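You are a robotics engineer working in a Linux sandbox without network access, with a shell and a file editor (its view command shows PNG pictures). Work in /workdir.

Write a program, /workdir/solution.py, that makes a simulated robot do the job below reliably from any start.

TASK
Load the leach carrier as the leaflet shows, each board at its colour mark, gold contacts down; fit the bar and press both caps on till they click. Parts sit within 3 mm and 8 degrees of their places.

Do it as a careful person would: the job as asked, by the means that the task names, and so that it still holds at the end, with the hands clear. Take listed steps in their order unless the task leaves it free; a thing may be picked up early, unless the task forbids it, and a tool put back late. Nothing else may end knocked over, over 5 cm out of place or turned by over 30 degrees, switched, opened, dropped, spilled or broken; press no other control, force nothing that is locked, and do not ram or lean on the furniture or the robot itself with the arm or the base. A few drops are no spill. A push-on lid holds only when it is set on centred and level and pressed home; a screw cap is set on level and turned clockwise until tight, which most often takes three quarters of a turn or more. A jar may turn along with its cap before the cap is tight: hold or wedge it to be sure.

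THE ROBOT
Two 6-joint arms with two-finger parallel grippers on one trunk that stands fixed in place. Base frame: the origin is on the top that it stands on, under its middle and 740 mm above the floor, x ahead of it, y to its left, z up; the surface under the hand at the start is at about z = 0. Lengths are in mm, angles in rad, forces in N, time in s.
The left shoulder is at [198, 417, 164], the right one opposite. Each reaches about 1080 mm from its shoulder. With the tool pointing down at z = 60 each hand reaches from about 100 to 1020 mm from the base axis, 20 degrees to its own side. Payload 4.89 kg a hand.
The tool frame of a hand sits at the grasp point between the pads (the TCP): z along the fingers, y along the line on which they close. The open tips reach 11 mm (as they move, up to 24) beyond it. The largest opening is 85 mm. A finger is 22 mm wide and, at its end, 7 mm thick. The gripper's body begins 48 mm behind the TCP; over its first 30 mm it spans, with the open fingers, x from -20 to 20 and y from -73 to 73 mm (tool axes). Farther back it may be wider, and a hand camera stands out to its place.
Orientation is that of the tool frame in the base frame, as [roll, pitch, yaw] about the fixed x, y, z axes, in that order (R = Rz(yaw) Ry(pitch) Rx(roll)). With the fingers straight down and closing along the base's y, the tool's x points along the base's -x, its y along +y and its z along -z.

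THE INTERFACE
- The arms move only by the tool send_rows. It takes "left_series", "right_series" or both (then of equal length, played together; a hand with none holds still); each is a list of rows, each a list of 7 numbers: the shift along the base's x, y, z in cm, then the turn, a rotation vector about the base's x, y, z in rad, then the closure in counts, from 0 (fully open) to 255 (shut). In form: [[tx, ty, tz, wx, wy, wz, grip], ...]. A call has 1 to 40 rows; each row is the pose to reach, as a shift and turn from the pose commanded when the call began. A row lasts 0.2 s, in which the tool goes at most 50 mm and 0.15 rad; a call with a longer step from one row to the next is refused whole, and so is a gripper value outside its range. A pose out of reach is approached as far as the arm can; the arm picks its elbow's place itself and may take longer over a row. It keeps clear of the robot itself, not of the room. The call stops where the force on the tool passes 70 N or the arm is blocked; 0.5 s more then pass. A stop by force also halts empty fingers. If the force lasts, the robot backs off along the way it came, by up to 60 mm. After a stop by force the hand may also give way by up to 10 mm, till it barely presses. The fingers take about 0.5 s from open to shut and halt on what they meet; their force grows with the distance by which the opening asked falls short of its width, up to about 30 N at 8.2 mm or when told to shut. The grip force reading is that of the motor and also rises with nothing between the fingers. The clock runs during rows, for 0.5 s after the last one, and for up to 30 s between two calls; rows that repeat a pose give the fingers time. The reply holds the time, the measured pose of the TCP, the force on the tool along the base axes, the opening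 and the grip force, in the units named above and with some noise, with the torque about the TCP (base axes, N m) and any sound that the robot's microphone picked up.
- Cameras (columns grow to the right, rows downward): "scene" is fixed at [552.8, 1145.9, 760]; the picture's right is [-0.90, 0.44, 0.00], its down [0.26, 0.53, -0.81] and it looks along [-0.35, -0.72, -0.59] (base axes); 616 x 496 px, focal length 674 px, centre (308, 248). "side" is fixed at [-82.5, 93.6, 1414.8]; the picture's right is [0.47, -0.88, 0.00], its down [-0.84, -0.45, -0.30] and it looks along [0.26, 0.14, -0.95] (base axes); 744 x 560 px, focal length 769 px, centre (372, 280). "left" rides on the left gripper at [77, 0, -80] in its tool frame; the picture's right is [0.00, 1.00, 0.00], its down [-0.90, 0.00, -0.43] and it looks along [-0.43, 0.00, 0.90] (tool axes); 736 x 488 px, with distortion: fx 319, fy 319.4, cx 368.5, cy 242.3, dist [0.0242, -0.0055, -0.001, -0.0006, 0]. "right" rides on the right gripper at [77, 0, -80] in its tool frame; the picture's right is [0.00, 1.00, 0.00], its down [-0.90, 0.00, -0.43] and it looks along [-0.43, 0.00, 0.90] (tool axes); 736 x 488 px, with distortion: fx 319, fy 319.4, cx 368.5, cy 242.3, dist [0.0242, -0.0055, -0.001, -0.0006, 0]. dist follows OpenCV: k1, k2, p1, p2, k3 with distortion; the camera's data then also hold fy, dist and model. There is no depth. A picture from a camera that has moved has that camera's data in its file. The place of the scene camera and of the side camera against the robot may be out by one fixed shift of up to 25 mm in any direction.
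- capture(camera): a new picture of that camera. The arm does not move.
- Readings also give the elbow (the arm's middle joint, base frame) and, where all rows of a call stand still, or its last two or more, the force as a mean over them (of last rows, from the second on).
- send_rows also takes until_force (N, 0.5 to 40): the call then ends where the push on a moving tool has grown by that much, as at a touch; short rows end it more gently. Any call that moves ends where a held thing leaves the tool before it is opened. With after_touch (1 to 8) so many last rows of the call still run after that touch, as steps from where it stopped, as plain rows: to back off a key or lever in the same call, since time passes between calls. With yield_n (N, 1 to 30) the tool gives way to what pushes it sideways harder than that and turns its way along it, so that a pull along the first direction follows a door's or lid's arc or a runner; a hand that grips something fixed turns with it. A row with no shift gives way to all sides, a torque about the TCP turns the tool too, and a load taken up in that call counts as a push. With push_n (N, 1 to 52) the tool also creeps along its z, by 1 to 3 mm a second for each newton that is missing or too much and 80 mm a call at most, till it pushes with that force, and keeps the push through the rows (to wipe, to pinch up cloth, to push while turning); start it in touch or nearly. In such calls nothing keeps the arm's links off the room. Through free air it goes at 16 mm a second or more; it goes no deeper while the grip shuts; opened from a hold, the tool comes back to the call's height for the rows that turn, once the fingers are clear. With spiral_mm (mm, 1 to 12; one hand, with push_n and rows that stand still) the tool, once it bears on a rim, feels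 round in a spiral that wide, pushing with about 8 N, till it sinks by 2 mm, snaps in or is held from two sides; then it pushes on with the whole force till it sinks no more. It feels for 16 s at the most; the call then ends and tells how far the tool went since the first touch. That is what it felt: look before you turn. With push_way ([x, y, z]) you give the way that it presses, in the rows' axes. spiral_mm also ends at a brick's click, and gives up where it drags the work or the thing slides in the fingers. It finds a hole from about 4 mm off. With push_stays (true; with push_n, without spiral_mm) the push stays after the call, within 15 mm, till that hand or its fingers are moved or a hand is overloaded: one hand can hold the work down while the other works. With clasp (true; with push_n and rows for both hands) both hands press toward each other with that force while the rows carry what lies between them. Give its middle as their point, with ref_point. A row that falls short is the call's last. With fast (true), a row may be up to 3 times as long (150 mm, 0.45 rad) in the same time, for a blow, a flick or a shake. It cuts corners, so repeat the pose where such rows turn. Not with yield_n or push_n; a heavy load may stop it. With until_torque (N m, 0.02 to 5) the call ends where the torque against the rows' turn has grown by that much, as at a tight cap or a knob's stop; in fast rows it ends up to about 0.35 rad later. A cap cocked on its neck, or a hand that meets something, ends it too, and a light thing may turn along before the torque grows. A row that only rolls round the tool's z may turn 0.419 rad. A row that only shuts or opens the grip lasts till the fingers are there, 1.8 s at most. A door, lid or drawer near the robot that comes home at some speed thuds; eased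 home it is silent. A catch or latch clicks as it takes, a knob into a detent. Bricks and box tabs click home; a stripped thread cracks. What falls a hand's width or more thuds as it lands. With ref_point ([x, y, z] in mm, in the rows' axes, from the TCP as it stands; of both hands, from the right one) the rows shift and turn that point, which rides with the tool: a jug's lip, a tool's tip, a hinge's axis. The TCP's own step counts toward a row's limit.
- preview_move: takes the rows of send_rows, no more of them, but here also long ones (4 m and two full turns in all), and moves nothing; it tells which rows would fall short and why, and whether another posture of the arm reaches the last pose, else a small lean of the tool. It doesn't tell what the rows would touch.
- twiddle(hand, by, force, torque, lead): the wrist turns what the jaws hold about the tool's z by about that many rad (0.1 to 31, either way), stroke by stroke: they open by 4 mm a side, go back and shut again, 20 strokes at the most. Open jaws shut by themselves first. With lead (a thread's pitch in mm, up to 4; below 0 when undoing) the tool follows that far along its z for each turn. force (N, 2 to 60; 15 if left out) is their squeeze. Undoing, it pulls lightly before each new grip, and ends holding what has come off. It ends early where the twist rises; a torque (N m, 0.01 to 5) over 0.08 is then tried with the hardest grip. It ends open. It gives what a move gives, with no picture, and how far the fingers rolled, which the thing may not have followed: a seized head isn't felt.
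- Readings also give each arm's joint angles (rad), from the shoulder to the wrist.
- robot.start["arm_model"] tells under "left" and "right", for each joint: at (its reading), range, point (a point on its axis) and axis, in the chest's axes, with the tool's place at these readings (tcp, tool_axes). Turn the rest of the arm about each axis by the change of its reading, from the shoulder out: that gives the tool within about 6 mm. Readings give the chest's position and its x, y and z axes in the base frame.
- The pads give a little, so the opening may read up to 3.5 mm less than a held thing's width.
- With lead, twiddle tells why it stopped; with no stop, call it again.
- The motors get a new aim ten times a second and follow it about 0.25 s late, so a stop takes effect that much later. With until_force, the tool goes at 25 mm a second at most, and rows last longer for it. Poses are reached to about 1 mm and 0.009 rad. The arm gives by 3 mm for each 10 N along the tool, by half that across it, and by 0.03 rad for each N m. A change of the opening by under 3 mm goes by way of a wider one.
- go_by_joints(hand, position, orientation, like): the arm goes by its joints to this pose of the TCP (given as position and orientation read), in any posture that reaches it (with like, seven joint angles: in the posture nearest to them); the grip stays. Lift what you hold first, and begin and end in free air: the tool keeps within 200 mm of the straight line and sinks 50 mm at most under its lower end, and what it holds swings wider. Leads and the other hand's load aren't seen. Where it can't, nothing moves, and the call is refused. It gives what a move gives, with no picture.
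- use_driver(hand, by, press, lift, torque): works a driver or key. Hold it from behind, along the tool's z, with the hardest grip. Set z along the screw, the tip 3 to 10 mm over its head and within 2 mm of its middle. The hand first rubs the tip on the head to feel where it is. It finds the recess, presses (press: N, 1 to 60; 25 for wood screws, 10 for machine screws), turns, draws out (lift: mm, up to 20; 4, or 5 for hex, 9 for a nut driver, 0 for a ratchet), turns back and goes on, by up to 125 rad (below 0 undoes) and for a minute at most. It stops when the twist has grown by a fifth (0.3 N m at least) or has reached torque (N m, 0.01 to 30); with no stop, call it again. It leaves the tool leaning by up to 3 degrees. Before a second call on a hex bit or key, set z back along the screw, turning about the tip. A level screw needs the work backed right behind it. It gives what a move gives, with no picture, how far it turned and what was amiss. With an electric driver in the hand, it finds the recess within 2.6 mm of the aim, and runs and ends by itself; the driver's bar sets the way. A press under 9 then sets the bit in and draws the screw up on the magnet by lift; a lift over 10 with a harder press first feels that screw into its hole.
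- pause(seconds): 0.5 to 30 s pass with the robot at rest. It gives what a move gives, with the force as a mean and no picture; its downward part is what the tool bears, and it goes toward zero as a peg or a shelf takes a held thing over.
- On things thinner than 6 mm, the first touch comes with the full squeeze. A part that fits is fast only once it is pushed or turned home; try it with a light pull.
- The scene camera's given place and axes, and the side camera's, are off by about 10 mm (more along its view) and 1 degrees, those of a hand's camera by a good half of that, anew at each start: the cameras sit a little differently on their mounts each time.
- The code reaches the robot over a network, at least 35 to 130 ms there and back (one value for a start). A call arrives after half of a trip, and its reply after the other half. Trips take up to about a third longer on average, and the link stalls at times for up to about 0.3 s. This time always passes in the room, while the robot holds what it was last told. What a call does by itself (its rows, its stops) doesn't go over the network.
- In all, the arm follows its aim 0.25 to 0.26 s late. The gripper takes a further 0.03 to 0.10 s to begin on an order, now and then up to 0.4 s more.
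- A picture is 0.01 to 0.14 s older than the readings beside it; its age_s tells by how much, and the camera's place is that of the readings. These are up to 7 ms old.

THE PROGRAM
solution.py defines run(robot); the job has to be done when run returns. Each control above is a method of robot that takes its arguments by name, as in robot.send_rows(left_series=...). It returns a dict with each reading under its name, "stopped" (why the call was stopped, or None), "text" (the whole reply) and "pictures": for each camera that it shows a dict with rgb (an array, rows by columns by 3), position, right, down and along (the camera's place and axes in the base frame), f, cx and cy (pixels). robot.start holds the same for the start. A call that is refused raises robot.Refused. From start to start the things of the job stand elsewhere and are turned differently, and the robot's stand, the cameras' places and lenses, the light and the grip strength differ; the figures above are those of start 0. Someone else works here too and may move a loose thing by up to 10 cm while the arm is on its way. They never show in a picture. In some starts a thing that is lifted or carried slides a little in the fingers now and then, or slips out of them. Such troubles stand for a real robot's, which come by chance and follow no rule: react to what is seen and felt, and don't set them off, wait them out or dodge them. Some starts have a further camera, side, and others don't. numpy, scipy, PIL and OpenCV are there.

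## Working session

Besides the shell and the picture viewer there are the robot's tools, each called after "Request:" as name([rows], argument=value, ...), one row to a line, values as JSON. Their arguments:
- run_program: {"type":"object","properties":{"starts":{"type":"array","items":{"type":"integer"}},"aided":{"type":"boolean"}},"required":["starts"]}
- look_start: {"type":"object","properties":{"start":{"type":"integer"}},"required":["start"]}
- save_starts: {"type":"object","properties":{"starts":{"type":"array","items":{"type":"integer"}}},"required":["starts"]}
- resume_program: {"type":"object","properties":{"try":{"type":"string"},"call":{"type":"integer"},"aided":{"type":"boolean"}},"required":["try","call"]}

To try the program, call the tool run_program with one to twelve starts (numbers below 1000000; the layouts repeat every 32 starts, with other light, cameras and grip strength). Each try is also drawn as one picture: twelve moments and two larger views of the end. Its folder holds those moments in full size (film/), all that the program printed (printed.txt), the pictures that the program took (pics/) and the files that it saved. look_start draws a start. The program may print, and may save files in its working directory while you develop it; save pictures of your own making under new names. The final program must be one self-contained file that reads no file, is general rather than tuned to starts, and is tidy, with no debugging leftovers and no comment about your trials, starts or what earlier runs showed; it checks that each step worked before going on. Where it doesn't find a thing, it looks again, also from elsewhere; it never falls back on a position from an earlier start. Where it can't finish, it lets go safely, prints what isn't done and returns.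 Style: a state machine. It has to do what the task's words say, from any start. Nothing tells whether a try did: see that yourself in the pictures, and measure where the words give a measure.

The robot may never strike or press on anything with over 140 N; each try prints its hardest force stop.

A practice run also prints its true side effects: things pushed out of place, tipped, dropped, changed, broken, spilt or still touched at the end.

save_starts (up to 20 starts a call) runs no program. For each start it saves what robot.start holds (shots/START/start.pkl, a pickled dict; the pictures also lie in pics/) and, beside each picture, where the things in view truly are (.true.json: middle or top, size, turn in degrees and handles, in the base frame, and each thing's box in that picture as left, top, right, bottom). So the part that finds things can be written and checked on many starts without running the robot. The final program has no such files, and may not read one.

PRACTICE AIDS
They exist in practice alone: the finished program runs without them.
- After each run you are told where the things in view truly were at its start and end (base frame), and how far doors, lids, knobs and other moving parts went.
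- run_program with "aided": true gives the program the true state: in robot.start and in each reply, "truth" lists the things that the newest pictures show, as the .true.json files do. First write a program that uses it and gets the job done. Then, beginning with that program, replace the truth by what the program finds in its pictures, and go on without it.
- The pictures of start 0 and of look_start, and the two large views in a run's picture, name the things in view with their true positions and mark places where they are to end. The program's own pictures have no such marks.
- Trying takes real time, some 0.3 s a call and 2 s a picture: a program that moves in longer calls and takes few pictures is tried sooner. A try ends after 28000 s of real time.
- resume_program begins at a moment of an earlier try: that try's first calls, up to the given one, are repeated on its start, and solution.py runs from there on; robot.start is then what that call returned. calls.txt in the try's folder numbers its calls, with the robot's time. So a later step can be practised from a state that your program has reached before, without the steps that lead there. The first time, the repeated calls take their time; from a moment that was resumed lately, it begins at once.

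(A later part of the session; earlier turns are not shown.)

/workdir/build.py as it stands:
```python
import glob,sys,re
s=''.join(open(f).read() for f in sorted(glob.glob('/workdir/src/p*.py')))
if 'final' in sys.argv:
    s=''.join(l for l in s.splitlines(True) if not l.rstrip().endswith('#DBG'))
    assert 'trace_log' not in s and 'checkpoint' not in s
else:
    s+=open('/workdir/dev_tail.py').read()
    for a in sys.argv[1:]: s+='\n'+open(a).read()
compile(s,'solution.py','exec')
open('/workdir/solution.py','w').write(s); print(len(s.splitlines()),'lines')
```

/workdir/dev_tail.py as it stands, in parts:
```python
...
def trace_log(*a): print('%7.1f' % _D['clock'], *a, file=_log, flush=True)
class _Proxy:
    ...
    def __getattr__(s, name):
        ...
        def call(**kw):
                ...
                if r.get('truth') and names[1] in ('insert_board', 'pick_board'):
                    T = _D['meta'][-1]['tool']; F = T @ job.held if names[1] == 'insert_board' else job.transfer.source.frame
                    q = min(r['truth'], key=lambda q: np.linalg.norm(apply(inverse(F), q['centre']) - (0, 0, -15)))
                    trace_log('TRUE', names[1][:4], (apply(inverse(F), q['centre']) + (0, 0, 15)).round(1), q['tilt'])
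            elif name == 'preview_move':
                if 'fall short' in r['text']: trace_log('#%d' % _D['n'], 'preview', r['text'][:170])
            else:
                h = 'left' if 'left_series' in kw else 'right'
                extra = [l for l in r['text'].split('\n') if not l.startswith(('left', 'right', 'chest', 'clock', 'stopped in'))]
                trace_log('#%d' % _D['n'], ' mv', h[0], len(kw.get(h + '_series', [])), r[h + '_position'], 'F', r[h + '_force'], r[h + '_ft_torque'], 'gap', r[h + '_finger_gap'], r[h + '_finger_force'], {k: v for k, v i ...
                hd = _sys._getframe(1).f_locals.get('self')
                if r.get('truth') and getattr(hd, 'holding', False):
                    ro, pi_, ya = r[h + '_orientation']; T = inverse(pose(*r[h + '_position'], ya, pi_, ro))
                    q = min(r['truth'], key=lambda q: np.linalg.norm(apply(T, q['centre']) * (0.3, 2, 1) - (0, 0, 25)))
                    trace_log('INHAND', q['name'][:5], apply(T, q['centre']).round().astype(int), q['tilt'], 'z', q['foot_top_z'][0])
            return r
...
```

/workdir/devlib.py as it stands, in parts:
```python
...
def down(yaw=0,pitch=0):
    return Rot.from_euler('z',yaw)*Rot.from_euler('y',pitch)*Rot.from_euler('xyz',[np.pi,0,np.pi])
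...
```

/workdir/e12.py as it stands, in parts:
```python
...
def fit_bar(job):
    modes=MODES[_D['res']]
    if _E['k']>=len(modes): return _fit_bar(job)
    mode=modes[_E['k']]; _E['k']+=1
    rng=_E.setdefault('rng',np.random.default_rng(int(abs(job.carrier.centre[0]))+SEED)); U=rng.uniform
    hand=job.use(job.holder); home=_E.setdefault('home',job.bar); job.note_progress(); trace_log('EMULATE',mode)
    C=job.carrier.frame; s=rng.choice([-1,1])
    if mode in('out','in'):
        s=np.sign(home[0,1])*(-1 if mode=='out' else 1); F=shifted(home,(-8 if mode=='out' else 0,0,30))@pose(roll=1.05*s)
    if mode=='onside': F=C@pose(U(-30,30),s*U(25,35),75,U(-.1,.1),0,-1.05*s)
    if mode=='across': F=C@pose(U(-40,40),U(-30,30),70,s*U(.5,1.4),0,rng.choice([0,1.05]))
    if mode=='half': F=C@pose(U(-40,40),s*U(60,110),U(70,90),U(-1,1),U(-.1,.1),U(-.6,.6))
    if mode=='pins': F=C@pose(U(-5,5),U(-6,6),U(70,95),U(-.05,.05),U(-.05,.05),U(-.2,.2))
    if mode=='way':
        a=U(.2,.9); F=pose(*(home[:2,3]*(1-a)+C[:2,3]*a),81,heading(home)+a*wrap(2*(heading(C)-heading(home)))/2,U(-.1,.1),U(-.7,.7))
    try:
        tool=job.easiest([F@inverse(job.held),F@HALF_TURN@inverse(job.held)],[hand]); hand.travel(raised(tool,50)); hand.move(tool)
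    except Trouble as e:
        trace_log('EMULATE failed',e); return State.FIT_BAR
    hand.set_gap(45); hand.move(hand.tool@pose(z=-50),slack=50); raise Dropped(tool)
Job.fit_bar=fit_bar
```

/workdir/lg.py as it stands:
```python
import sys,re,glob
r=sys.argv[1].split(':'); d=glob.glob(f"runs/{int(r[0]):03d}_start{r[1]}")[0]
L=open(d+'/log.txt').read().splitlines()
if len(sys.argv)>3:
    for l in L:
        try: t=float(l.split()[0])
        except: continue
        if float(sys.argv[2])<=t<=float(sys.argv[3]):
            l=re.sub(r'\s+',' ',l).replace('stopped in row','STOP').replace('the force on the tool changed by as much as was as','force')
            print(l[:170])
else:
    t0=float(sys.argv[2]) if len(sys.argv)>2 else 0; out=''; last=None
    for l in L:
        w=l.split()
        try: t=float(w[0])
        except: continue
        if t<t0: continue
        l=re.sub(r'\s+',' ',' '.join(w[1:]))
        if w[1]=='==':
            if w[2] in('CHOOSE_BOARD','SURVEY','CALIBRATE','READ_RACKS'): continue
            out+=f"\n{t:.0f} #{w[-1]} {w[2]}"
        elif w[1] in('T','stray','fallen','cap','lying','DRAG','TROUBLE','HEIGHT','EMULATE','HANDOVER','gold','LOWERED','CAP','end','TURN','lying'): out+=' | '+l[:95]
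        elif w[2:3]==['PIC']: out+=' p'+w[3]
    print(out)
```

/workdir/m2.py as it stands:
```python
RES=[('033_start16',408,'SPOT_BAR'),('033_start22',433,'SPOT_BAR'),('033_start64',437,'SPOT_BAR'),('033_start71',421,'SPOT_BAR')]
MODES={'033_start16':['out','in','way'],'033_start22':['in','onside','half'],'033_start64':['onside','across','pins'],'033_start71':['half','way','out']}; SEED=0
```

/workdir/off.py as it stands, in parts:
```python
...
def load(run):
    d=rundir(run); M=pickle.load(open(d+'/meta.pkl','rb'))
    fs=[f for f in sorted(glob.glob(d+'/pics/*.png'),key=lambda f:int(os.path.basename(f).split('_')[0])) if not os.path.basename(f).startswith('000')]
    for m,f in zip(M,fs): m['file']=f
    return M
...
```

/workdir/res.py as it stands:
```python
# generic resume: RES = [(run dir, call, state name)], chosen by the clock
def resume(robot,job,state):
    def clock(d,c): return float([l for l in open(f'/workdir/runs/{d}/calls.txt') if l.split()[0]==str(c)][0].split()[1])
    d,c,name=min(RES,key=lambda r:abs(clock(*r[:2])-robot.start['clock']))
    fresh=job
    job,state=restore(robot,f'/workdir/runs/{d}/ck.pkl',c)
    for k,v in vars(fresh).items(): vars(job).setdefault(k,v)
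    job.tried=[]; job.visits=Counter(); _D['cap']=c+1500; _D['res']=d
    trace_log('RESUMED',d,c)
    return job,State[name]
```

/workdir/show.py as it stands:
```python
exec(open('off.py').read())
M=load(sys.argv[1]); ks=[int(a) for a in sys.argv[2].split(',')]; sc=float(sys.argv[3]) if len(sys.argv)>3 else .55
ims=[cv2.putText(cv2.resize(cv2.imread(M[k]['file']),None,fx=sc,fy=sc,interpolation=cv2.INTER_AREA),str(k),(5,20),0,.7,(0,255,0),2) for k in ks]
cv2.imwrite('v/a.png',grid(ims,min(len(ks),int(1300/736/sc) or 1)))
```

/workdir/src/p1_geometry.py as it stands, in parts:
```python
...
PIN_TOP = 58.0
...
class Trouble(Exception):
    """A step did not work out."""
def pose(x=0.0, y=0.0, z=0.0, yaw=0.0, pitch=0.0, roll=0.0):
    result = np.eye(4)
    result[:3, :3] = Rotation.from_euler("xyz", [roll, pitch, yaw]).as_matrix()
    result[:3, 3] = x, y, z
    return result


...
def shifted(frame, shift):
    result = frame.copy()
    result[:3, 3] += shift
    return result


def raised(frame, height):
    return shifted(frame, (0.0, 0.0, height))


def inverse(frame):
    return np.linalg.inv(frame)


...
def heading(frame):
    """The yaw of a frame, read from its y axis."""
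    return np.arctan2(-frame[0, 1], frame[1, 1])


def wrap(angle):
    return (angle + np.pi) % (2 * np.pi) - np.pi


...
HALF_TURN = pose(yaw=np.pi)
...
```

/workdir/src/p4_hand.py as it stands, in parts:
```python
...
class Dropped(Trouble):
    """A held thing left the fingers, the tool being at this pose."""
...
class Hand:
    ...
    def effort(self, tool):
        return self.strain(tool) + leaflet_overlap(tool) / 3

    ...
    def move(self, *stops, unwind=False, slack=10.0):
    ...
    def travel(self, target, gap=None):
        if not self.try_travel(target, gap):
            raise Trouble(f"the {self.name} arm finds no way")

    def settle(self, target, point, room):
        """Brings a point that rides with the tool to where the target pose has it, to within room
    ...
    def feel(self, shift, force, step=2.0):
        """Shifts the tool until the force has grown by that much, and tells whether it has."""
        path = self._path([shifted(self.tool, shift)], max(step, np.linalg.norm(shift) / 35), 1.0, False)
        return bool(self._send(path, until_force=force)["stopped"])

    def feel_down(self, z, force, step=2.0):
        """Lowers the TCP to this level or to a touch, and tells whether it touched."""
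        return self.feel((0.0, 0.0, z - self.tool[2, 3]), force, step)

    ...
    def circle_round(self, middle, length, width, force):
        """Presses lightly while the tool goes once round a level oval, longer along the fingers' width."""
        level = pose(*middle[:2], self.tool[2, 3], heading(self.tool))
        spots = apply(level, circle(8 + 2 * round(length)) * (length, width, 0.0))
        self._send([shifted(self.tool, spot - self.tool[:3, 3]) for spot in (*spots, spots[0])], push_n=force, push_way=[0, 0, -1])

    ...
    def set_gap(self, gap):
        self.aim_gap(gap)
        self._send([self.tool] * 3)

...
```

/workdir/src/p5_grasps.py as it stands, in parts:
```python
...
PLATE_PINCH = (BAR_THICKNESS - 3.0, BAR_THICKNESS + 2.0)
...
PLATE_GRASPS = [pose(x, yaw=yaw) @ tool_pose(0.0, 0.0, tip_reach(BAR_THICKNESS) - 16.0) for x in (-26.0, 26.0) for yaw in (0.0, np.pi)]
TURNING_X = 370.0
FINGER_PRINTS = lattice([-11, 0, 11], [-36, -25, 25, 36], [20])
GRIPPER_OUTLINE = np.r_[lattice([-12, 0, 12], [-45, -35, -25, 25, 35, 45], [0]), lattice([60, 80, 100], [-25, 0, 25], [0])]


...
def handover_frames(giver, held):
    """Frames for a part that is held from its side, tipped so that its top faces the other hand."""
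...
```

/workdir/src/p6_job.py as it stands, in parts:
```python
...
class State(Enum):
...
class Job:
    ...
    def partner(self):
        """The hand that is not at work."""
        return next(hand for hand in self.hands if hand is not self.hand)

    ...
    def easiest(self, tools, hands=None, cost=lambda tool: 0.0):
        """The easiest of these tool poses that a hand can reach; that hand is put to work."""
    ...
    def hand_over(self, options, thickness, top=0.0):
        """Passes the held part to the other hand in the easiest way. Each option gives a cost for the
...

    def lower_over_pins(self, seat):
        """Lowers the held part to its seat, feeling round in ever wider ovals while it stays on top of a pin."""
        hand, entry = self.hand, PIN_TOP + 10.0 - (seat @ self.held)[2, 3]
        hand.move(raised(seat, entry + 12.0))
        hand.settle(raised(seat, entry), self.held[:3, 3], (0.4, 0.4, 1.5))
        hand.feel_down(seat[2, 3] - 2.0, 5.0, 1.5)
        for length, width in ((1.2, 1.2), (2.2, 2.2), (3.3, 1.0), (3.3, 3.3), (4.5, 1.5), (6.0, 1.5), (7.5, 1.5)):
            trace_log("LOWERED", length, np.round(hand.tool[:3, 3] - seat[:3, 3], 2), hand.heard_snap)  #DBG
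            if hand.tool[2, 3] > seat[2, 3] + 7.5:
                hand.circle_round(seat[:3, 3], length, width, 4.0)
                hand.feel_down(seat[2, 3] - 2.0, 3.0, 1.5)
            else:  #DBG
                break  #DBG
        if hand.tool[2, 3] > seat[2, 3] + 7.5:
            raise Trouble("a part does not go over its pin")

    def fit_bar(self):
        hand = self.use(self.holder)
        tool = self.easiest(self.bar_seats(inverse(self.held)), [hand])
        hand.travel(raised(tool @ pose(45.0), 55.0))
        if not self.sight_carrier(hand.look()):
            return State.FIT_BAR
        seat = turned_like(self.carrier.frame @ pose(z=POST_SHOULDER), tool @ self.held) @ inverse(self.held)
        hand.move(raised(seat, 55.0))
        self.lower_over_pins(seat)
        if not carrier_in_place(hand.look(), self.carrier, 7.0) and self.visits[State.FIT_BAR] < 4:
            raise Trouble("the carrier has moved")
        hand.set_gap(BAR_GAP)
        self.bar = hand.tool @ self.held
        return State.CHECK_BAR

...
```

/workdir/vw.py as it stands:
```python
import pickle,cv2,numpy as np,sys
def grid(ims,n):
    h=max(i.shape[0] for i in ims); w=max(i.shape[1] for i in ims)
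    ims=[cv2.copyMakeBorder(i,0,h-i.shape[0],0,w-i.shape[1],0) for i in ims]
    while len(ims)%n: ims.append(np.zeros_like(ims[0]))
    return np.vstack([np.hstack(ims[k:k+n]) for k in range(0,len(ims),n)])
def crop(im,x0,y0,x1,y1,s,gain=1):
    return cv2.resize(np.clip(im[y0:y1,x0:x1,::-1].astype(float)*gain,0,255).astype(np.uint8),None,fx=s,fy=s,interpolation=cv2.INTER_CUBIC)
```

```bash
cd /workdir; ls runs | tail -3; python3 lg.py 38:16; grep -n "EMULATE" runs/038_start16/log.txt
```

```text
036_start55
037_start13
038_start16

0 #408 SPOT_BAR p0 | T [426.0, 124.0, 24.0] -87.0 0 est [428. 124.2 24. ]
567 #411 PICK_BAR p1
581 #421 FIT_BAR | EMULATE out | EMULATE failed the left arm was stopped: stopped in row 9 (left hand): the arm was blocked (han
589 #425 FIT_BAR | EMULATE in | EMULATE failed the left arm was stopped: stopped in row 3 (left hand): the arm was blocked (for
597 #430 FIT_BAR | EMULATE way | TROUBLE FIT_BAR Dropped('a part slipped out of the fingers')
606 #437 FIND_BAR p2 p3 p4 | fallen bar [375.4 131.5 1.1] [-2.9 0.3 81.5] [0.69 0.65 0.39] p5 p6 p7 | fallen bar [376. 132.5 0.2] [-1.8 0. 81.7] [0.65 0.6 0.36] | T [375.0, 132.0, 24.0] -99.0 0 est [375.2 132.6 24.2]
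662 #458 PICK_BAR p8
700 #470 FIT_BAR p9 | LOWERED 1.2 [-0.02 0.01 5.7 ] False p10 | T [225.0, 113.0, 69.0] -78.0 0 est [225.3 112.9 68.7]
720 #485 CHECK_BAR | HEIGHT True 4.96 -0.2 | TROUBLE CHECK_BAR Trouble('the bar is not on its posts')
726 #490 FIND_BAR p11 p12 p13 | fallen bar [225.1 111.6 39.5] [ 0.5 0.1 -78.1] [0.63 0.54 0.32] | T [224.0, 112.0, 63.0] -78.0 0 est [224.9 111.5 63.5]
739 #500 CHECK_BAR | HEIGHT True 0.1 0.0
774 #507 PICK_CAP p14 p15 | cap [477.85 117.71 0. ] 1.01
792 #519 FIT_CAP p16 | LOWERED 1.2 [ 0.23 -0.92 1.5 ] False | CAP [ 0.43 -0.92 -1.8 ] True
806 #528 PRESS_CAP | HEIGHT True 3.47 -0.5
813 #532 PICK_CAP p17 p18 | cap [ 141.36 -113.48 0. ] 1.02
832 #545 FIT_CAP p19 | LOWERED 1.2 [-0.2 0.18 1.9 ] False | CAP [ 0.1 -0.02 0.3 ] True
849 #556 PRESS_CAP | HEIGHT True 3.58 -0.6
856 #560 PICK_CAP
856 #560 WITHDRAW
22:  581.0 EMULATE out
27:  589.3 EMULATE failed the left arm was stopped: stopped in row 9 (left hand): the arm was blocked (hand on something outside); the commanded pose is now the measured one
29:  589.3 EMULATE in
36:  597.0 EMULATE failed the left arm was stopped: stopped in row 3 (left hand): the arm was blocked (forearm on something outside); the commanded pose is now the measured one
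38:  597.0 EMULATE way
```

```bash
cd /workdir; python3 lg.py 38:16 581 600 | cut -c1-165; python3 lg.py 38:16 700 727 | cut -c1-165;  python3 lg.py 38:16 792 813 | grep -v INHAND | cut -c1-165
```

```text
 581.0 #421 mv l 5 [369.8, 120.5, 135.6] F [-1.0, 0.7, -1.8] [-0.01, -0.01, 0.02] gap 14.1 30.1 
 581.0 INHAND grey [ 2 0 30] 0 z 82.0
 581.0 == FIT_BAR after call 421
 581.0 EMULATE out
 586.2 #424 mv l 22 [433.2, 128.1, 116.2] F [-0.1, 0.0, -1.5] [-0.04, 0.0, -0.01] gap 14.1 30.1 
 586.2 INHAND grey [ 0 -1 29] 42 z 39.0
 589.3 #425 mv l 14 [439.2, 123.2, 122.1] F [0.6, -0.2, -1.6] [-0.02, 0.0, 0.0] gap 14.1 29.6 STOP 9 (left hand): the arm was blocked (hand on something outside); th
 589.3 INHAND grey [ 0 0 29] 55 z 56.0
 589.3 EMULATE failed the left arm was stopped: STOP 9 (left hand): the arm was blocked (hand on something outside); the commanded pose is now the measured one
 589.3 == FIT_BAR after call 425
 589.3 EMULATE in
 594.5 #428 mv l 22 [383.1, 119.0, 106.9] F [0.7, 0.5, -1.1] [0.0, 0.03, -0.01] gap 14.1 29.3 ['the left wrist leant on something, up to 8 N', 'hardest press of base
 594.5 INHAND grey [ 0 0 28] 61 z 48.0
 595.9 #429 mv l 4 [379.1, 118.6, 106.0] F [-0.2, -0.1, -1.5] [0.02, 0.04, 0.0] gap 14.1 29.7 ['hardest press of base, trunk or arm so far: 89 N', 'stops so far: 1']
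 595.9 INHAND grey [ 0 0 29] 62 z 49.0
 597.0 #430 mv l 5 [378.8, 116.9, 78.5] F [-0.9, -0.4, -1.2] [-0.05, 0.0, 0.01] gap 14.1 30.2 STOP 3 (left hand): the arm was blocked (forearm on something outside);
 597.0 INHAND grey [-1 0 29] 61 z 21.0
 597.0 EMULATE failed the left arm was stopped: STOP 3 (left hand): the arm was blocked (forearm on something outside); the commanded pose is now the measured one
 597.0 == FIT_BAR after call 430
 597.0 EMULATE way
 598.6 #432 mv l 4 [377.6, 116.6, 114.4] F [0.0, -0.6, -1.2] [-0.01, 0.04, 0.0] gap 14.1 30.1 ['the left forearm leant on something, up to 22 N', 'hardest press of b
 598.6 INHAND grey [ 0 0 28] 61 z 56.0
 700.0 #470 mv l 4 [369.7, 132.4, 132.9] F [-0.6, -0.1, -1.3] [0.02, -0.01, 0.0] gap 14.1 29.9 ['hardest press of base, trunk or arm so far: 107 N', 'stops so far: 2
 700.0 INHAND grey [ 0 0 29] 0 z 80.0
 700.0 == FIT_BAR after call 470
 702.2 #473 mv l 7 [214.5, 158.2, 146.7] F [0.4, 0.0, -1.0] [0.01, 0.03, -0.02] gap 14.1 30.1 ['hardest press of base, trunk or arm so far: 107 N', 'stops so far: 2'
 702.2 INHAND grey [ 0 0 29] 0 z 93.0
 702.2 #474 PIC 9 left ['fit_bar', 'fit_bar']
 702.2 fit [225.34 112.71] -77.94 [('rail', 48, 1.0), ('red end', 0, 0.0), ('green end', 22, 0.81), ('slot', 0, 0.0)]
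 704.0 #475 mv l 5 [225.5, 112.5, 149.2] F [-0.5, 0.5, -1.3] [0.01, 0.0, -0.02] gap 14.1 29.5 ['hardest press of base, trunk or arm so far: 107 N', 'stops so far: 2'
 704.0 INHAND grey [-1 0 29] 1 z 96.0
 705.4 #476 mv l 4 [225.8, 113.4, 133.8] F [-1.0, -0.4, -1.2] [0.05, 0.0, 0.0] gap 14.1 29.9 ['hardest press of base, trunk or arm so far: 107 N', 'stops so far: 2']
 705.4 INHAND grey [ 0 0 29] 1 z 80.0
 706.8 #477 mv l 4 [224.5, 112.6, 121.2] F [0.0, 0.2, -1.3] [-0.01, 0.01, 0.01] gap 14.1 29.6 ['hardest press of base, trunk or arm so far: 107 N', 'stops so far: 2'
 706.8 INHAND grey [-1 0 29] 0 z 67.0
 708.1 #478 mv l 4 [224.5, 112.6, 120.8] F [0.5, 0.5, -1.1] [0.06, -0.02, -0.03] gap 14.1 29.5 ['hardest press of base, trunk or arm so far: 107 N', 'stops so far: 2
 708.1 INHAND grey [-1 0 29] 0 z 67.0
 709.5 #479 mv l 4 [226.0, 112.4, 121.3] F [-0.8, -0.4, -1.4] [0.01, -0.01, 0.0] gap 14.1 29.3 ['hardest press of base, trunk or arm so far: 107 N', 'stops so far: 2
 709.5 INHAND grey [ 0 0 29] 0 z 68.0
 710.9 #480 mv l 4 [224.4, 112.5, 121.0] F [0.0, -0.7, -1.6] [-0.04, 0.03, -0.01] gap 14.1 30.1 ['hardest press of base, trunk or arm so far: 107 N', 'stops so far: 
 710.9 INHAND grey [-1 0 29] 0 z 67.0
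 712.3 #481 mv l 4 [224.5, 112.7, 121.4] F [0.3, 0.6, -0.9] [0.0, -0.02, 0.0] gap 14.1 30.0 ['hardest press of base, trunk or arm so far: 107 N', 'stops so far: 2']
 712.3 INHAND grey [-1 0 29] 0 z 68.0
 713.7 #482 mv l 4 [225.1, 113.2, 121.3] F [0.1, -0.8, -1.0] [-0.01, 0.01, 0.01] gap 14.1 29.6 ['hardest press of base, trunk or arm so far: 107 N', 'stops so far: 2
 713.7 INHAND grey [ 0 0 29] 0 z 67.0
 713.7 settled 6 [-0.45 0.06 0.1 ] [-3.6 -0. -2.8]
 718.0 #483 mv l 21 [225.3, 112.8, 97.9] F [-0.3, -0.3, -0.7] [0.01, -0.02, 0.01] gap 14.1 29.9 {'until_force': 5.0} STOP 18 (left hand): forceked; the commanded pos
 718.0 INHAND grey [-1 -1 29] 0 z 44.0
 718.0 LOWERED 1.2 [-0.02 0.01 5.7 ] False
 718.0 #484 PIC 10 left ['fit_bar', 'fit_bar']
 718.0 in place (33, 1.0) 33
 719.5 #485 mv l 3 [225.2, 112.9, 97.9] F [-0.5, -0.2, -0.6] [-0.03, 0.0, 0.04] gap 28.1 0.0 ['hardest press of base, trunk or arm so far: 107 N', 'stops so far: 2']
 719.5 T [225.0, 113.0, 69.0] -78.0 0 est [225.3 112.9 68.7]
 719.5 == CHECK_BAR after call 485
 721.1 #487 mv l 5 [225.1, 113.8, 123.6] F [-1.0, 0.0, -0.8] [0.01, -0.01, 0.01] gap 28.1 0.0 ['hardest press of base, trunk or arm so far: 107 N', 'stops so far: 2'
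 722.5 #488 mv l 3 [225.1, 113.8, 123.6] F [0.0, -0.9, 0.5] [0.0, 0.03, 0.02] gap 0.0 23.3 ['hardest press of base, trunk or arm so far: 107 N', 'stops so far: 2']
 722.5 settled 0 [-1.02 -0.12 -0.4 ] [ 4.6 4. -0.8]
 724.7 #489 mv l 12 [225.3, 112.7, 116.0] F [0.7, -0.9, -0.3] [-0.01, -0.01, -0.02] gap 0.0 23.7 {'until_force': 3.0} STOP 8 (left hand): forceked; the commanded pos
 724.7 HEIGHT True 4.96 -0.2
 726.1 #490 mv l 4 [225.0, 113.3, 135.3] F [0.7, -0.3, 0.4] [-0.02, 0.01, -0.01] gap 0.0 23.8 ['hardest press of base, trunk or arm so far: 107 N', 'stops so far: 2'
 726.1 TROUBLE CHECK_BAR Trouble('the bar is not on its posts')
 726.1 == FIND_BAR after call 490
 794.4 #522 mv l 10 [251.7, -11.1, 123.7] F [-0.5, -0.1, 0.0] [-0.03, -0.01, 0.01] gap 21.3 29.8 ['hardest press of base, trunk or arm so far: 107 N', 'stops so far:
 794.4 #523 PIC 16 left ['fit_cap', 'run']
 794.4 fit [224.56 112.47] -77.89 [('rail', 44, 1.0), ('red end', 16, 1.0), ('green end', 0, 0.0), ('slot', 0, 0.0)]
 796.0 #524 mv l 4 [251.0, -11.7, 108.1] F [0.7, -0.3, 0.5] [0.02, 0.02, 0.02] gap 21.3 29.9 ['hardest press of base, trunk or arm so far: 107 N', 'stops so far: 2']
 797.4 #525 mv l 4 [249.7, -11.4, 95.2] F [1.5, 0.1, 0.0] [-0.01, 0.0, -0.01] gap 21.3 30.0 ['hardest press of base, trunk or arm so far: 107 N', 'stops so far: 2']
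 797.4 settled 1 [ 0.09 -0.38 -0.01] [-0.4 -4. -4.2]
 801.2 #526 mv l 16 [250.1, -11.9, 75.7] F [0.9, 0.5, 0.4] [-0.02, 0.02, 0.0] gap 21.3 29.6 {'until_force': 5.0} STOP 16 (left hand): forceked; the commanded pose no
 801.2 LOWERED 1.2 [ 0.23 -0.92 1.5 ] False
 804.4 #527 mv l 12 [250.3, -11.9, 72.4] F [0.7, -0.2, 0.3] [0.02, -0.05, 0.07] gap 21.3 29.8 {'until_force': 20.0} STOP 12 (left hand): forceked; the commanded pose
 804.4 CAP [ 0.43 -0.92 -1.8 ] True
 805.8 #528 mv l 3 [249.9, -11.1, 72.5] F [0.3, 0.1, -0.5] [-0.01, 0.04, -0.01] gap 33.5 0.0 ['hardest press of base, trunk or arm so far: 107 N', 'stops so far: 2']
 805.8 == PRESS_CAP after call 528
 807.4 #529 mv l 5 [251.1, -12.8, 99.6] F [0.7, 0.7, 0.2] [0.01, -0.01, 0.01] gap 33.5 0.0 ['hardest press of base, trunk or arm so far: 107 N', 'stops so far: 2']
 808.8 #530 mv l 3 [251.1, -12.8, 99.6] F [0.3, -1.0, 1.0] [0.04, -0.03, 0.0] gap 0.1 24.1 ['hardest press of base, trunk or arm so far: 107 N', 'stops so far: 2']
 808.8 settled 0 [-0.13 -0.3 -0.43] [0. 0. 0.]
 811.2 #531 mv l 12 [251.3, -13.3, 90.5] F [0.3, -0.8, 0.5] [-0.04, -0.02, -0.01] gap 0.1 19.9 {'until_force': 3.0} STOP 9 (left hand): forceked; the commanded pose 
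 811.2 HEIGHT True 3.47 -0.5
 812.8 #532 mv l 5 [250.5, -13.9, 134.4] F [0.0, -0.2, 0.7] [0.0, 0.02, 0.01] gap 0.1 24.3 ['hardest press of base, trunk or arm so far: 107 N', 'stops so far: 2']
 812.8 == PICK_CAP after call 532
```

```bash
cd /workdir; grep -h -A12 "== PRESS_CAP" runs/036*/log.txt | grep HEIGHT | awk '{printf "%s ",$4}'; echo; python3 - <<'E'
p='/workdir/src/p6_job.py'; s=open(p).read()
old=s[s.index("    def lower_over_pins(self"):s.index("    def fit_bar(self")]
new='''    def lower_over_pins(self, seat, slack):
        """Lowers the held part to within slack of its seat, feeling round in ever wider ovals while it
        stays on top of a pin, and in a narrow one if it catches further down."""
        hand, entry = self.hand, PIN_TOP + 10.0 - (seat @ self.held)[2, 3]
        hand.move(raised(seat, entry + 12.0))
        hand.settle(raised(seat, entry), self.held[:3, 3], (0.4, 0.4, 1.5))
        hand.feel_down(seat[2, 3] - 2.0, 5.0, 1.5)
        for length, width in PIN_OVALS:
            trace_log("LOWERED", length, np.round(hand.tool[:3, 3] - seat[:3, 3], 2), hand.heard_snap)  #DBG
            if hand.tool[2, 3] < seat[2, 3] + (slack if length < 2 else ON_PIN):
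                return
            hand.circle_round(seat[:3, 3], length, width, 4.0)
            hand.feel_down(seat[2, 3] - 2.0, 3.0, 1.5)
        if hand.tool[2, 3] > seat[2, 3] + ON_PIN:
            raise Trouble("a part does not go over its pin")

'''
s=s.replace(old,new)
s=s.replace("        self.lower_over_pins(seat)\n        if not carrier_in_place","        self.lower_over_pins(seat, 2.5)\n        if not carrier_in_place")
s=s.replace("        self.lower_over_pins(seat)\n        if not hand.heard_snap","        self.lower_over_pins(seat, ON_PIN)\n        if not hand.heard_snap")
open(p,'w').write(s)
p='/workdir/src/p5_grasps.py'; s=open(p).read()
s=s.replace("TURNING_X = 370.0\n","TURNING_X = 370.0\nON_PIN = 7.5\nPIN_OVALS = ((1.2, 1.2), (2.2, 2.2), (3.3, 1.0), (3.3, 3.3), (4.5, 1.5), (6.0, 1.5), (7.5, 1.5))\n")
open(p,'w').write(s)
p='/workdir/e12.py'; s=open(p).read()
old=s[s.index("    if mode in('out','in'):"):s.index("Job.fit_bar=")]
new='''    push=None
    if mode in('out','in'):
        F=shifted(home,(0 if mode=='out' else 10,0,3)); push=np.array([1 if mode=='out' else -1,0,0])
    if mode=='onside': F=C@pose(U(-30,30),s*U(29,33),42,U(-.02,.02)); push=s*C[:3,1]
    if mode=='across': F=C@pose(U(-30,30),U(-20,20),42,s*U(.6,1.3)); push=F[:3,1]*rng.choice([-1,1])
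    if mode=='half': F=C@pose(U(-40,40),s*U(60,110),U(70,90),U(-1,1),U(-.1,.1),U(-.4,.4))
    if mode=='pins': F=C@pose(U(-5,5),U(-6,6),U(70,95),U(-.05,.05),U(-.05,.05),U(-.2,.2))
    if mode=='way':
        a=U(.2,.9); F=pose(*(home[:2,3]*(1-a)+C[:2,3]*a),81,heading(home)+a*wrap(2*(heading(C)-heading(home)))/2,U(-.1,.1),U(-.4,.4))
    try:
        tool=job.easiest([F@inverse(job.held),F@HALF_TURN@inverse(job.held)],[hand]); hand.travel(raised(tool,50)); hand.move(tool)
    except Trouble as e:
        trace_log('EMULATE failed',e); return State.FIT_BAR
    hand.set_gap(34)
    if push is not None:
        hand.move(raised(tool,30)); hand.move(shifted(raised(tool,30),-25*push)); hand.set_gap(0); hand.move(shifted(raised(tool,1),-25*push))
        hand.feel(58*push+(0,0,-2),10.,3.)
    hand.move(raised(hand.tool,50),slack=50); raise Dropped(tool)
'''
s=s.replace(old,new); open(p,'w').write(s)
E
sed -i "s/'stopped in'))\]/'stopped in', 'hardest', 'stops so'))]/" dev_tail.py
python3 build.py res.py e12.py m2.py
```

```text
3.28 2.88 3.25 3.38 3.16 3.38 3.4 3.12 3.3 3.38 3.35 3.4 3.48 3.35 3.3 3.48 3.28 3.38 3.55 3.39 3.38 
2452 lines
```

Request:
resume_program(try="033_start16", call=408, aided=true)

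```text
start 16: the program ran to its end; ended at 1021 s after 219 calls; force stops 0; side effects: none; picture: runs/039_start16/film.png
truly, at the start (base frame, mm): leach carrier middle [225.0, 114.0, 29.0], turned -78.0 degrees; green desktop board middle [349.0, 430.0, 23.0], turned 3.0 degrees; green desktop board middle [353.0, 342.0, 23.0], turned 3.0 degrees; green desktop board middle [323.0, -130.0, 23.0], turned 0.0 degrees; yellow divider middle [352.0, 364.0, 23.0], turned 3.0 degrees; blue laptop board middle [314.0, 406.0, 23.0], turned 3.0 degrees; blue laptop board middle [386.0, 410.0, 23.0], turned 3.0 degrees; blue laptop board middle [287.0, -108.0, 23.0], turned 0.0 degrees; blue laptop board middle [359.0, -108.0, 23.0], turned 0.0 degrees; blue laptop board middle [287.0, -196.0, 23.0], turned 0.0 degrees; blue laptop board middle [359.0, -196.0, 23.0], turned 0.0 degrees; yellow divider middle [323.0, -152.0, 23.0], turned 0.0 degrees; red desktop board middle [348.0, 452.0, 23.0], turned 3.0 degrees; red desktop board middle [351.0, 386.0, 23.0], turned 3.0 degrees; red desktop board middle [323.0, -174.0, 23.0], turned 0.0 degrees; grey clamp bar middle [426.0, 124.0, 24.0], turned -87.0 degrees
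truly, at the end (base frame, mm): leach carrier middle [225.0, 113.0, 29.0], turned -78.0 degrees; green desktop board middle [209.0, 192.0, 23.0], turned 12.0 degrees; green desktop board middle [214.0, 172.0, 23.0], turned 12.0 degrees; green desktop board middle [205.0, 212.0, 23.0], turned 12.0 degrees; yellow divider middle [216.0, 151.0, 23.0], turned 12.0 degrees; blue laptop board middle [260.0, 121.0, 23.0], turned 12.0 degrees; blue laptop board middle [256.0, 140.0, 23.0], turned 12.0 degrees; blue laptop board middle [186.0, 125.0, 23.0], turned 12.0 degrees; blue laptop board middle [264.0, 100.0, 23.0], turned 12.0 degrees; blue laptop board middle [193.0, 86.0, 23.0], turned 12.0 degrees; blue laptop board middle [189.0, 107.0, 23.0], turned 12.0 degrees; yellow divider middle [233.0, 74.0, 23.0], turned 12.0 degrees; red desktop board middle [237.0, 55.0, 23.0], turned 12.0 degrees; red desktop board middle [241.0, 36.0, 23.0], turned 12.0 degrees; red desktop board middle [245.0, 15.0, 23.0], turned 12.0 degrees; grey clamp bar middle [225.0, 113.0, 63.0], turned -78.0 degrees
FIT_BAR: a part slipped out of the fingers
FIT_BAR: a part slipped out of the fingers
FIT_BAR: a part slipped out of the fingers
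CHECK_BAR: the bar is not on its posts
The carrier is loaded and closed.
calls 627 pics 30 real 489
```

```bash
cd /workdir; python3 lg.py 39:16 | cut -c1-330
```

```text
0 #408 SPOT_BAR p0 | T [426.0, 124.0, 24.0] -87.0 0 est [428. 124.2 24. ]
567 #411 PICK_BAR p1
582 #421 FIT_BAR | EMULATE out | TROUBLE FIT_BAR Dropped('a part slipped out of the fingers')
599 #432 FIND_BAR p2 p3 p4 | fallen bar [457.6 126.5 0.5] [ 1.8 0.1 -87.8] [0.67 0.62 0.35] | T [457.0, 127.0, 24.0] -88.0 0 est [456.8 126.4 24.5]
612 #442 PICK_BAR p5
657 #453 FIT_BAR | EMULATE in | TROUBLE FIT_BAR Dropped('a part slipped out of the fingers')
674 #464 FIND_BAR p6 p7 p8 | fallen bar [384.8 123.2 -0.4] [ 0. -0. -87.7] [0.67 0.63 0.34] p9 p10 p11 | fallen bar [385.9 123.2 -0.1] [ 2.3 -0. -87.6] [0.64 0.59 0.36] | T [385.0, 123.0, 24.0] -88.0 0 est [385. 123.1 23.9]
727 #484 PICK_BAR p12
770 #495 FIT_BAR | EMULATE way | TROUBLE FIT_BAR Dropped('a part slipped out of the fingers')
777 #501 FIND_BAR p13 p14 p15 | fallen bar [322.4 117.1 1.1] [ 0.3 -0.4 -79.7] [0.73 0.65 0.37] | T [322.0, 117.0, 24.0] -80.0 0 est [322.2 117.3 25.1]
790 #511 PICK_BAR p16
833 #520 FIT_BAR p17 | LOWERED 1.2 [-1.36 0.05 6. ] False | LOWERED 2.2 [ 0.34 -0.65 5.9 ] False p18 | T [225.0, 113.0, 69.0] -78.0 0 est [225.9 112.5 69. ]
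849 #532 CHECK_BAR | HEIGHT True 5.5 -0.6 | TROUBLE CHECK_BAR Trouble('the bar is not on its posts')
856 #537 FIND_BAR p19 p20 p21 | fallen bar [224.3 112.9 43.5] [ -8.3 0.6 -77.8] [0.66 0.59 0.33] | T [228.0, 114.0, 68.0] -78.0 9 est [227.8 113.4 67.3]
869 #547 PICK_BAR
911 #554 FIT_BAR p22 | LOWERED 1.2 [-0.61 -0.38 5.21] False | LOWERED 2.2 [ 0.09 -0.98 5.01] False p23 | T [225.0, 113.0, 69.0] -78.0 0 est [224.9 112.8 68. ]
927 #566 CHECK_BAR | HEIGHT True -0.22 0.7
934 #571 PICK_CAP p24 p25 | cap [358.49 129.22 0. ] 0.99
952 #583 FIT_CAP p26 | LOWERED 1.2 [ 0.1 -0.67 1.7 ] False | CAP [-0.1 -0.47 -1.3 ] True
969 #595 PRESS_CAP | HEIGHT True 3.4 0.7
976 #599 PICK_CAP p27 p28 | cap [ 141.63 -113.19 0. ] 1.01
996 #612 FIT_CAP p29 | LOWERED 1.2 [ 0.25 -0.01 1.7 ] False | CAP [ 0.95 -0.41 0.1 ] True
1010 #621 PRESS_CAP | HEIGHT True 3.38 1.0
1017 #625 PICK_CAP
1017 #625 WITHDRAW
```

```bash
cd /workdir; for d in runs/03[0356]_*; do grep -A40 "== FIT_BAR" $d/log.txt | sed -n '1,/== CHECK_BAR/p' | grep LOWERED | tail -1 | sed 's/.*\[//; s/\].*//' | awk -v d=${d##*/} '{printf "%s:%s ",d,$3}' | sed 's/_start/:/; s/^0//'; done; echo; python3 lg.py 39:16 839 857 | grep -v "INHAND" | cut -c1-150; python3 show.py 39:16 19,20 0.88
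```

```text
30:33:0.2 30:35:0.2 30:36:0.3 30:37:0. 30:39:0.1 30:40:0.3 30:41:0.1 30:42:0.4 30:46:0.3 30:47:0.2 33:16:-0.11 33:17:0.3 33:18:-0.2 33:19:-0.1 33:21:0.2 33:22:0.6 33:23:0.3 33:64:0.4 33:68:0.41 33:71:0.11 33:77:0.3 35:17:0.2 35:20:0.2 36:14:-0.1 36:15:0.2 36:24:0.3 36:25:0. 36:26:0.4 36:27:0.1 36:28:0.3 36:29:0.2 36:30:0.1 36:31:0.3 36:55:-0.01 
 839.7 #527 mv l 4 [225.2, 112.4, 122.5] F [-0.8, -0.6, -1.3] [0.03, 0.03, -0.03] gap 13.9 30.2 
 839.7 settled 1 [-0.09 -0.02 -0.21] [-3.6 2. 4.1]
 843.8 #528 mv l 21 [224.1, 112.3, 99.7] F [0.0, -0.2, -0.2] [0.01, -0.02, -0.03] gap 13.9 30.0 {'until_force': 5.0} STOP 18 (left hand): forceked; th
 843.8 LOWERED 1.2 [-1.36 0.05 6. ] False
 846.6 #529 mv l 11 [225.8, 111.7, 99.4] F [-2.7, 1.6, 2.8] [0.11, 0.1, -0.04] gap 13.9 30.2 {'push_n': 4.0, 'push_way': [0, 0, -1]} 
 847.7 #530 mv l 6 [225.8, 111.6, 99.6] F [-0.4, 0.3, 0.2] [-0.01, 0.01, -0.05] gap 13.9 29.7 {'until_force': 3.0} STOP 2 (left hand): forceked; the c
 847.7 LOWERED 2.2 [ 0.34 -0.65 5.9 ] False
 847.7 #531 PIC 18 left ['fit_bar', 'fit_bar']
 847.7 in place (33, 0.9705882352941176) 34
 849.2 #532 mv l 3 [226.2, 110.9, 99.7] F [0.3, -0.6, 0.1] [0.01, 0.0, -0.02] gap 28.1 0.0 
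 849.2 T [225.0, 113.0, 69.0] -78.0 0 est [225.9 112.5 69. ]
 849.2 == CHECK_BAR after call 532
 850.9 #534 mv l 5 [225.3, 114.2, 124.2] F [-0.1, -0.5, 0.6] [-0.01, -0.02, -0.01] gap 28.1 0.1 
 852.3 #535 mv l 3 [225.3, 114.2, 124.2] F [-0.4, 0.1, -0.9] [0.0, 0.01, -0.02] gap 0.0 23.0 
 852.3 settled 0 [-0.34 0.29 0.2 ] [-1.6 -0. -4.9]
 854.2 #536 mv l 12 [224.5, 113.7, 116.5] F [-0.7, 0.5, 1.0] [0.01, -0.01, -0.01] gap 0.0 22.7 {'until_force': 3.0} STOP 7 (left hand): forceked; the 
 854.2 HEIGHT True 5.5 -0.6
 855.6 #537 mv l 4 [224.0, 114.3, 135.1] F [-0.1, 0.5, 0.3] [-0.03, 0.0, 0.0] gap 0.0 22.5 
 855.6 TROUBLE CHECK_BAR Trouble('the bar is not on its posts')
 855.6 == FIND_BAR after call 537
```

View /workdir/v/a.png

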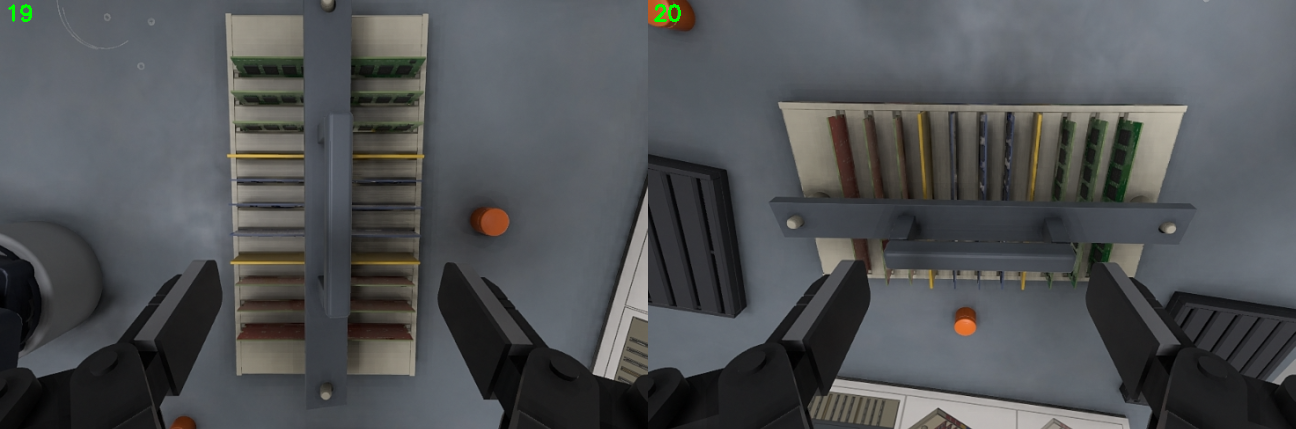

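```bash
cd /workdir; python3 - <<'E'
exec(open('off.py').read())
for r in ('38:16','39:16'):
  M=load(r)
  for k in (0,10,19,23,26):
    if k<len(M): print(r,k,[(q['name'][:5],q['centre'],q['tilt']) for q in M[k]['truth'] if ('board' in q['name'] or 'div' in q['name']) and q['centre'][2]>23.5])
E
```

```text
38:16 0 [('blue ', [190.0, 108.0, 27.0], 8), ('yello', [233.0, 75.0, 28.0], 4)]
38:16 10 [('blue ', [191.0, 106.0, 27.0], 6)]
38:16 19 []
39:16 0 [('blue ', [190.0, 108.0, 27.0], 8), ('yello', [233.0, 75.0, 28.0], 4)]
39:16 10 [('yello', [233.0, 75.0, 28.0], 4)]
39:16 19 [('blue ', [190.0, 108.0, 26.0], 8)]
39:16 23 [('blue ', [189.0, 107.0, 27.0], 7)]
39:16 26 []
```

```bash
cd /workdir; python3 - <<'E'
p='/workdir/e12.py'; s=open(p).read()
old=s[s.index("    push=None"):s.index("Job.fit_bar=")]
new='''    side=mode in('out','in','onside','across','lean')
    if mode in('out','in'):
        F=shifted(home,(18 if mode=='out' else -5,0,18))@pose(roll=np.sign(home[0,1])*(-1 if mode=='out' else 1)*1.6)
    if mode=='onside': F=C@pose(U(-30,30),s*U(24,30),57,U(-.02,.02),0,-1.6*s)
    if mode=='across': F=C@pose(U(-30,30),U(-20,20),57,s*U(.6,1.3),0,rng.choice([-1.6,1.6]))
    if mode=='lean': F=C@pose(U(-30,30),np.sign(C[0,1])*U(95,110),60,s*U(.4,.8),0,rng.choice([-1.6,1.6]))
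    if mode=='half': F=C@pose(U(-40,40),np.sign(C[0,1])*U(60,110),U(70,90),U(-1,1),U(-.1,.1),U(-.4,.4))
    if mode=='pins': F=C@pose(U(-5,5),U(-6,6),U(70,95),U(-.05,.05),U(-.05,.05),U(-.2,.2))
    if mode=='way':
        a=U(.2,.9); F=pose(*(home[:2,3]*(1-a)+C[:2,3]*a),81,heading(home)+a*wrap(2*(heading(C)-heading(home)))/2,U(-.1,.1),U(-.4,.4))
    if side:
        if mode=='across' and rng.random()<.0: side=False
        best=None
        for e in (1,-1):
            EDGE=pose(0,e*15,4,roll=-e*np.pi/2); h=job.held@EDGE
            opts=[(job.partner.effort(f@g),f,g) for f in handover_frames(hand,h) for g in PLATE_GRASPS if abs(g[0,3]-inverse(h)[0,3])>24]
            c=min(o[0]+hand.effort(o[1]@inverse(h)) for o in opts)
            if best is None or c<best[0]: best=c,h,opts,EDGE
        _,job.held,opts,EDGE=best; job.hand_over(opts,PLATE_PINCH); hand=job.hand; job.held=job.held@inverse(EDGE)
    tool=job.easiest([t for t in (F@inverse(job.held),F@HALF_TURN@inverse(job.held)) if t[2,2]<-.8],[hand]); hand.travel(raised(tool,50)); hand.move(tool)
    hand.set_gap(30); hand.move(raised(hand.tool,50),slack=50); raise Dropped(tool)
'''
s=s.replace(old,new); open(p,'w').write(s)
E
cat > m2.py <<'E'
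RES=[('033_start16',408,'SPOT_BAR'),('033_start22',433,'SPOT_BAR'),('033_start64',437,'SPOT_BAR'),('033_start71',421,'SPOT_BAR')]
MODES={'033_start16':['out','in','lean'],'033_start22':['in','onside','half','out'],'033_start64':['onside','across','pins','lean'],'033_start71':['half','out','across','pins']}; SEED=0
E
python3 build.py res.py e12.py m2.py
```

```text
2455 lines
```

Request:
resume_program(try="033_start22", call=433, aided=true)

```text
start 22: the program ran to its end; ended at 1258 s after 327 calls; force stops 0; side effects: none; picture: runs/040_start22/film.png
truly, at the start (base frame, mm): leach carrier middle [267.0, 64.0, 29.0], turned -2.0 degrees; green desktop board middle [359.0, 396.0, 23.0], turned 10.0 degrees; green desktop board middle [374.0, 309.0, 23.0], turned 10.0 degrees; green desktop board middle [366.0, -105.0, 23.0], turned -11.0 degrees; yellow divider middle [370.0, 331.0, 23.0], turned 10.0 degrees; blue laptop board middle [327.0, 368.0, 23.0], turned 10.0 degrees; blue laptop board middle [398.0, 381.0, 23.0], turned 10.0 degrees; blue laptop board middle [335.0, -77.0, 23.0], turned -11.0 degrees; blue laptop board middle [405.0, -90.0, 23.0], turned -11.0 degrees; blue laptop board middle [318.0, -163.0, 23.0], turned -11.0 degrees; blue laptop board middle [389.0, -177.0, 23.0], turned -11.0 degrees; yellow divider middle [362.0, -127.0, 23.0], turned -11.0 degrees; red desktop board middle [355.0, 417.0, 23.0], turned 10.0 degrees; red desktop board middle [366.0, 352.0, 23.0], turned 10.0 degrees; red desktop board middle [358.0, -148.0, 23.0], turned -11.0 degrees; grey clamp bar middle [459.0, 112.0, 24.0], turned -92.0 degrees
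truly, at the end (base frame, mm): leach carrier middle [266.0, 64.0, 29.0], turned -2.0 degrees; green desktop board middle [206.0, 68.0, 23.0], turned 88.0 degrees; green desktop board middle [186.0, 67.0, 23.0], turned 88.0 degrees; green desktop board middle [166.0, 68.0, 23.0], turned 87.0 degrees; yellow divider middle [306.0, 62.0, 23.0], turned 87.0 degrees; blue laptop board middle [326.0, 371.0, 23.0], turned 10.0 degrees; blue laptop board middle [289.0, 100.0, 23.0], turned 88.0 degrees; blue laptop board middle [286.0, 28.0, 23.0], turned 88.0 degrees; blue laptop board middle [248.0, 101.0, 23.0], turned 88.0 degrees; blue laptop board middle [245.0, 29.0, 23.0], turned 87.0 degrees; blue laptop board middle [266.0, 29.0, 23.0], turned 88.0 degrees; yellow divider middle [227.0, 67.0, 23.0], turned -92.0 degrees; red desktop board middle [346.0, 62.0, 23.0], turned 88.0 degrees; red desktop board middle [326.0, 63.0, 23.0], turned 88.0 degrees; red desktop board middle [366.0, 57.0, 27.0], turned 87.0 degrees; grey clamp bar middle [267.0, 65.0, 65.0], turned -2.0 degrees
FIT_BAR: a part slipped out of the fingers
FIT_BAR: a part slipped out of the fingers
FIT_BAR: a part slipped out of the fingers
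LIFT_BAR: a part slipped out of the fingers
FIT_BAR: a part slipped out of the fingers
The carrier is loaded and closed.
calls 760 pics 40 real 1050
```

```bash
cd /workdir; python3 lg.py 40:22 | sed 's/Trouble//; s/Dropped(.*)/drop/' | cut -c1-300
```

```text
0 #433 SPOT_BAR p0 | T [459.0, 112.0, 24.0] -92.0 0 est [459.5 111.5 24. ]
604 #436 PICK_BAR p1
620 #447 FIT_BAR | EMULATE in | HANDOVER left [330. 20. 135.] [26. 0. 8.] 0.1 p2 | TROUBLE FIT_BAR drop
653 #467 FIND_BAR p3 p4 p5 | fallen bar [453.4 111.8 14.4] [-76.5 0. 89.1] [0.73 0.7 0.53] | T [430.0, 113.0, 20.0] 89.0 77 est [430.1 112.2 20. ]
668 #478 LIFT_BAR p6 | T [430.0, 113.0, 20.0] 89.0 77 est [430.1 112.2 20. ]
696 #488 PASS_BAR | HANDOVER right [370. -60. 135.] [ 8. 0. 54.] 0.1 p7
714 #499 FIT_BAR | EMULATE onside | HANDOVER left [330. 20. 135.] [-26. 0. 8.] 0.1 p8 | TROUBLE FIT_BAR drop
750 #522 FIND_BAR p9 p10 p11 | fallen bar [260.3 32.3 58.2] [110. -1.9 0.1] [0.6 0.53 0.3 ] | T [261.0, 9.0, 51.0] 180.0 108 est [260.6 9.7 50. ]
768 #533 LIFT_BAR p12 | T [261.0, 9.0, 51.0] 180.0 108 est [260.6 9.7 50. ]
809 #541 PASS_BAR | HANDOVER right [290. 120. 135.] [-8. 0. 54.] 0.4 p13
829 #553 FIT_BAR | EMULATE half | TROUBLE FIT_BAR drop
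844 #562 FIND_BAR p14 p15 p16 | fallen bar [263.4 163.8 16.7] [-102.2 -0. -5.5] [0.69 0.66 0.41] | T [266.0, 187.0, 12.0] -5.0 101 est [265.6 187.2 11.6]
857 #572 LIFT_BAR p17 | TROUBLE LIFT_BAR drop
899 #580 FIND_BAR p18 p19 p20 | fallen bar [301.3 213.4 16.8] [102.1 -0.3 9.5] [0.63 0.6 0.36] p21 p22 p23 | fallen bar [301.2 213.1 16.5] [102.2 -0.1 9.4] [0.68 0.66 0.41] | T [305.0, 189.0, 12.0] 9.0 101 est [305.1 189.9 11.4]
958 #600 LIFT_BAR p24 | T [305.0, 189.0, 12.0] 9.0 101 est [305.1 189.9 11.4]
1000 #608 PASS_BAR | HANDOVER left [330. 20. 135.] [-8. 0. 54.] 0.1 p25
1016 #620 FIT_BAR | EMULATE out | HANDOVER right [370. -60. 135.] [26. 0. 8.] 0.1 p26 | TROUBLE FIT_BAR drop
1049 #642 FIND_BAR p27 p28 p29 | fallen bar [474.7 111.4 15.8] [92.2 0.1 88.1] [0.68 0.65 0.38] | T [499.0, 110.0, 15.0] 88.0 92 est [498.7 110.6 14.8]
1066 #653 LIFT_BAR p30 | T [499.0, 110.0, 15.0] 88.0 92 est [498.7 110.6 14.8]
1112 #665 PASS_BAR | HANDOVER left [370. -60. 135.] [ 8. 0. 54.] 0.4 p31
1128 #676 FIT_BAR p32 | LOWERED 1.2 [-0.7 -0.35 3.14] False | LOWERED 2.2 [0.5 0.05 2.44] False p33 | T [267.0, 64.0, 65.0] -2.0 1 est [268.4 64.6 65.3]
1153 #691 CHECK_BAR | HEIGHT True 1.97 -0.4
1160 #696 PICK_CAP p34 p35 | cap [168.1 304.17 0. ] 0.97
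1180 #710 FIT_CAP p36 | LOWERED 1.2 [ 0.64 -1.19 11.2 ] False | LOWERED 2.2 [0.44 0.41 2.8 ] False | CAP [0.64 0.91 1.9 ] False
1199 #722 PRESS_CAP | HEIGHT True 5.6 0.1
1209 #727 PICK_CAP p37 p38 | cap [ 144.78 -128.49 0. ] 1.0
1229 #741 FIT_CAP p39 | LOWERED 1.2 [ 0.23 -0.09 1.3 ] False | CAP [-0.07 0.01 0.1 ] True
1248 #754 PRESS_CAP | HEIGHT True 3.6 0.4
1254 #758 PICK_CAP
1254 #758 WITHDRAW
```

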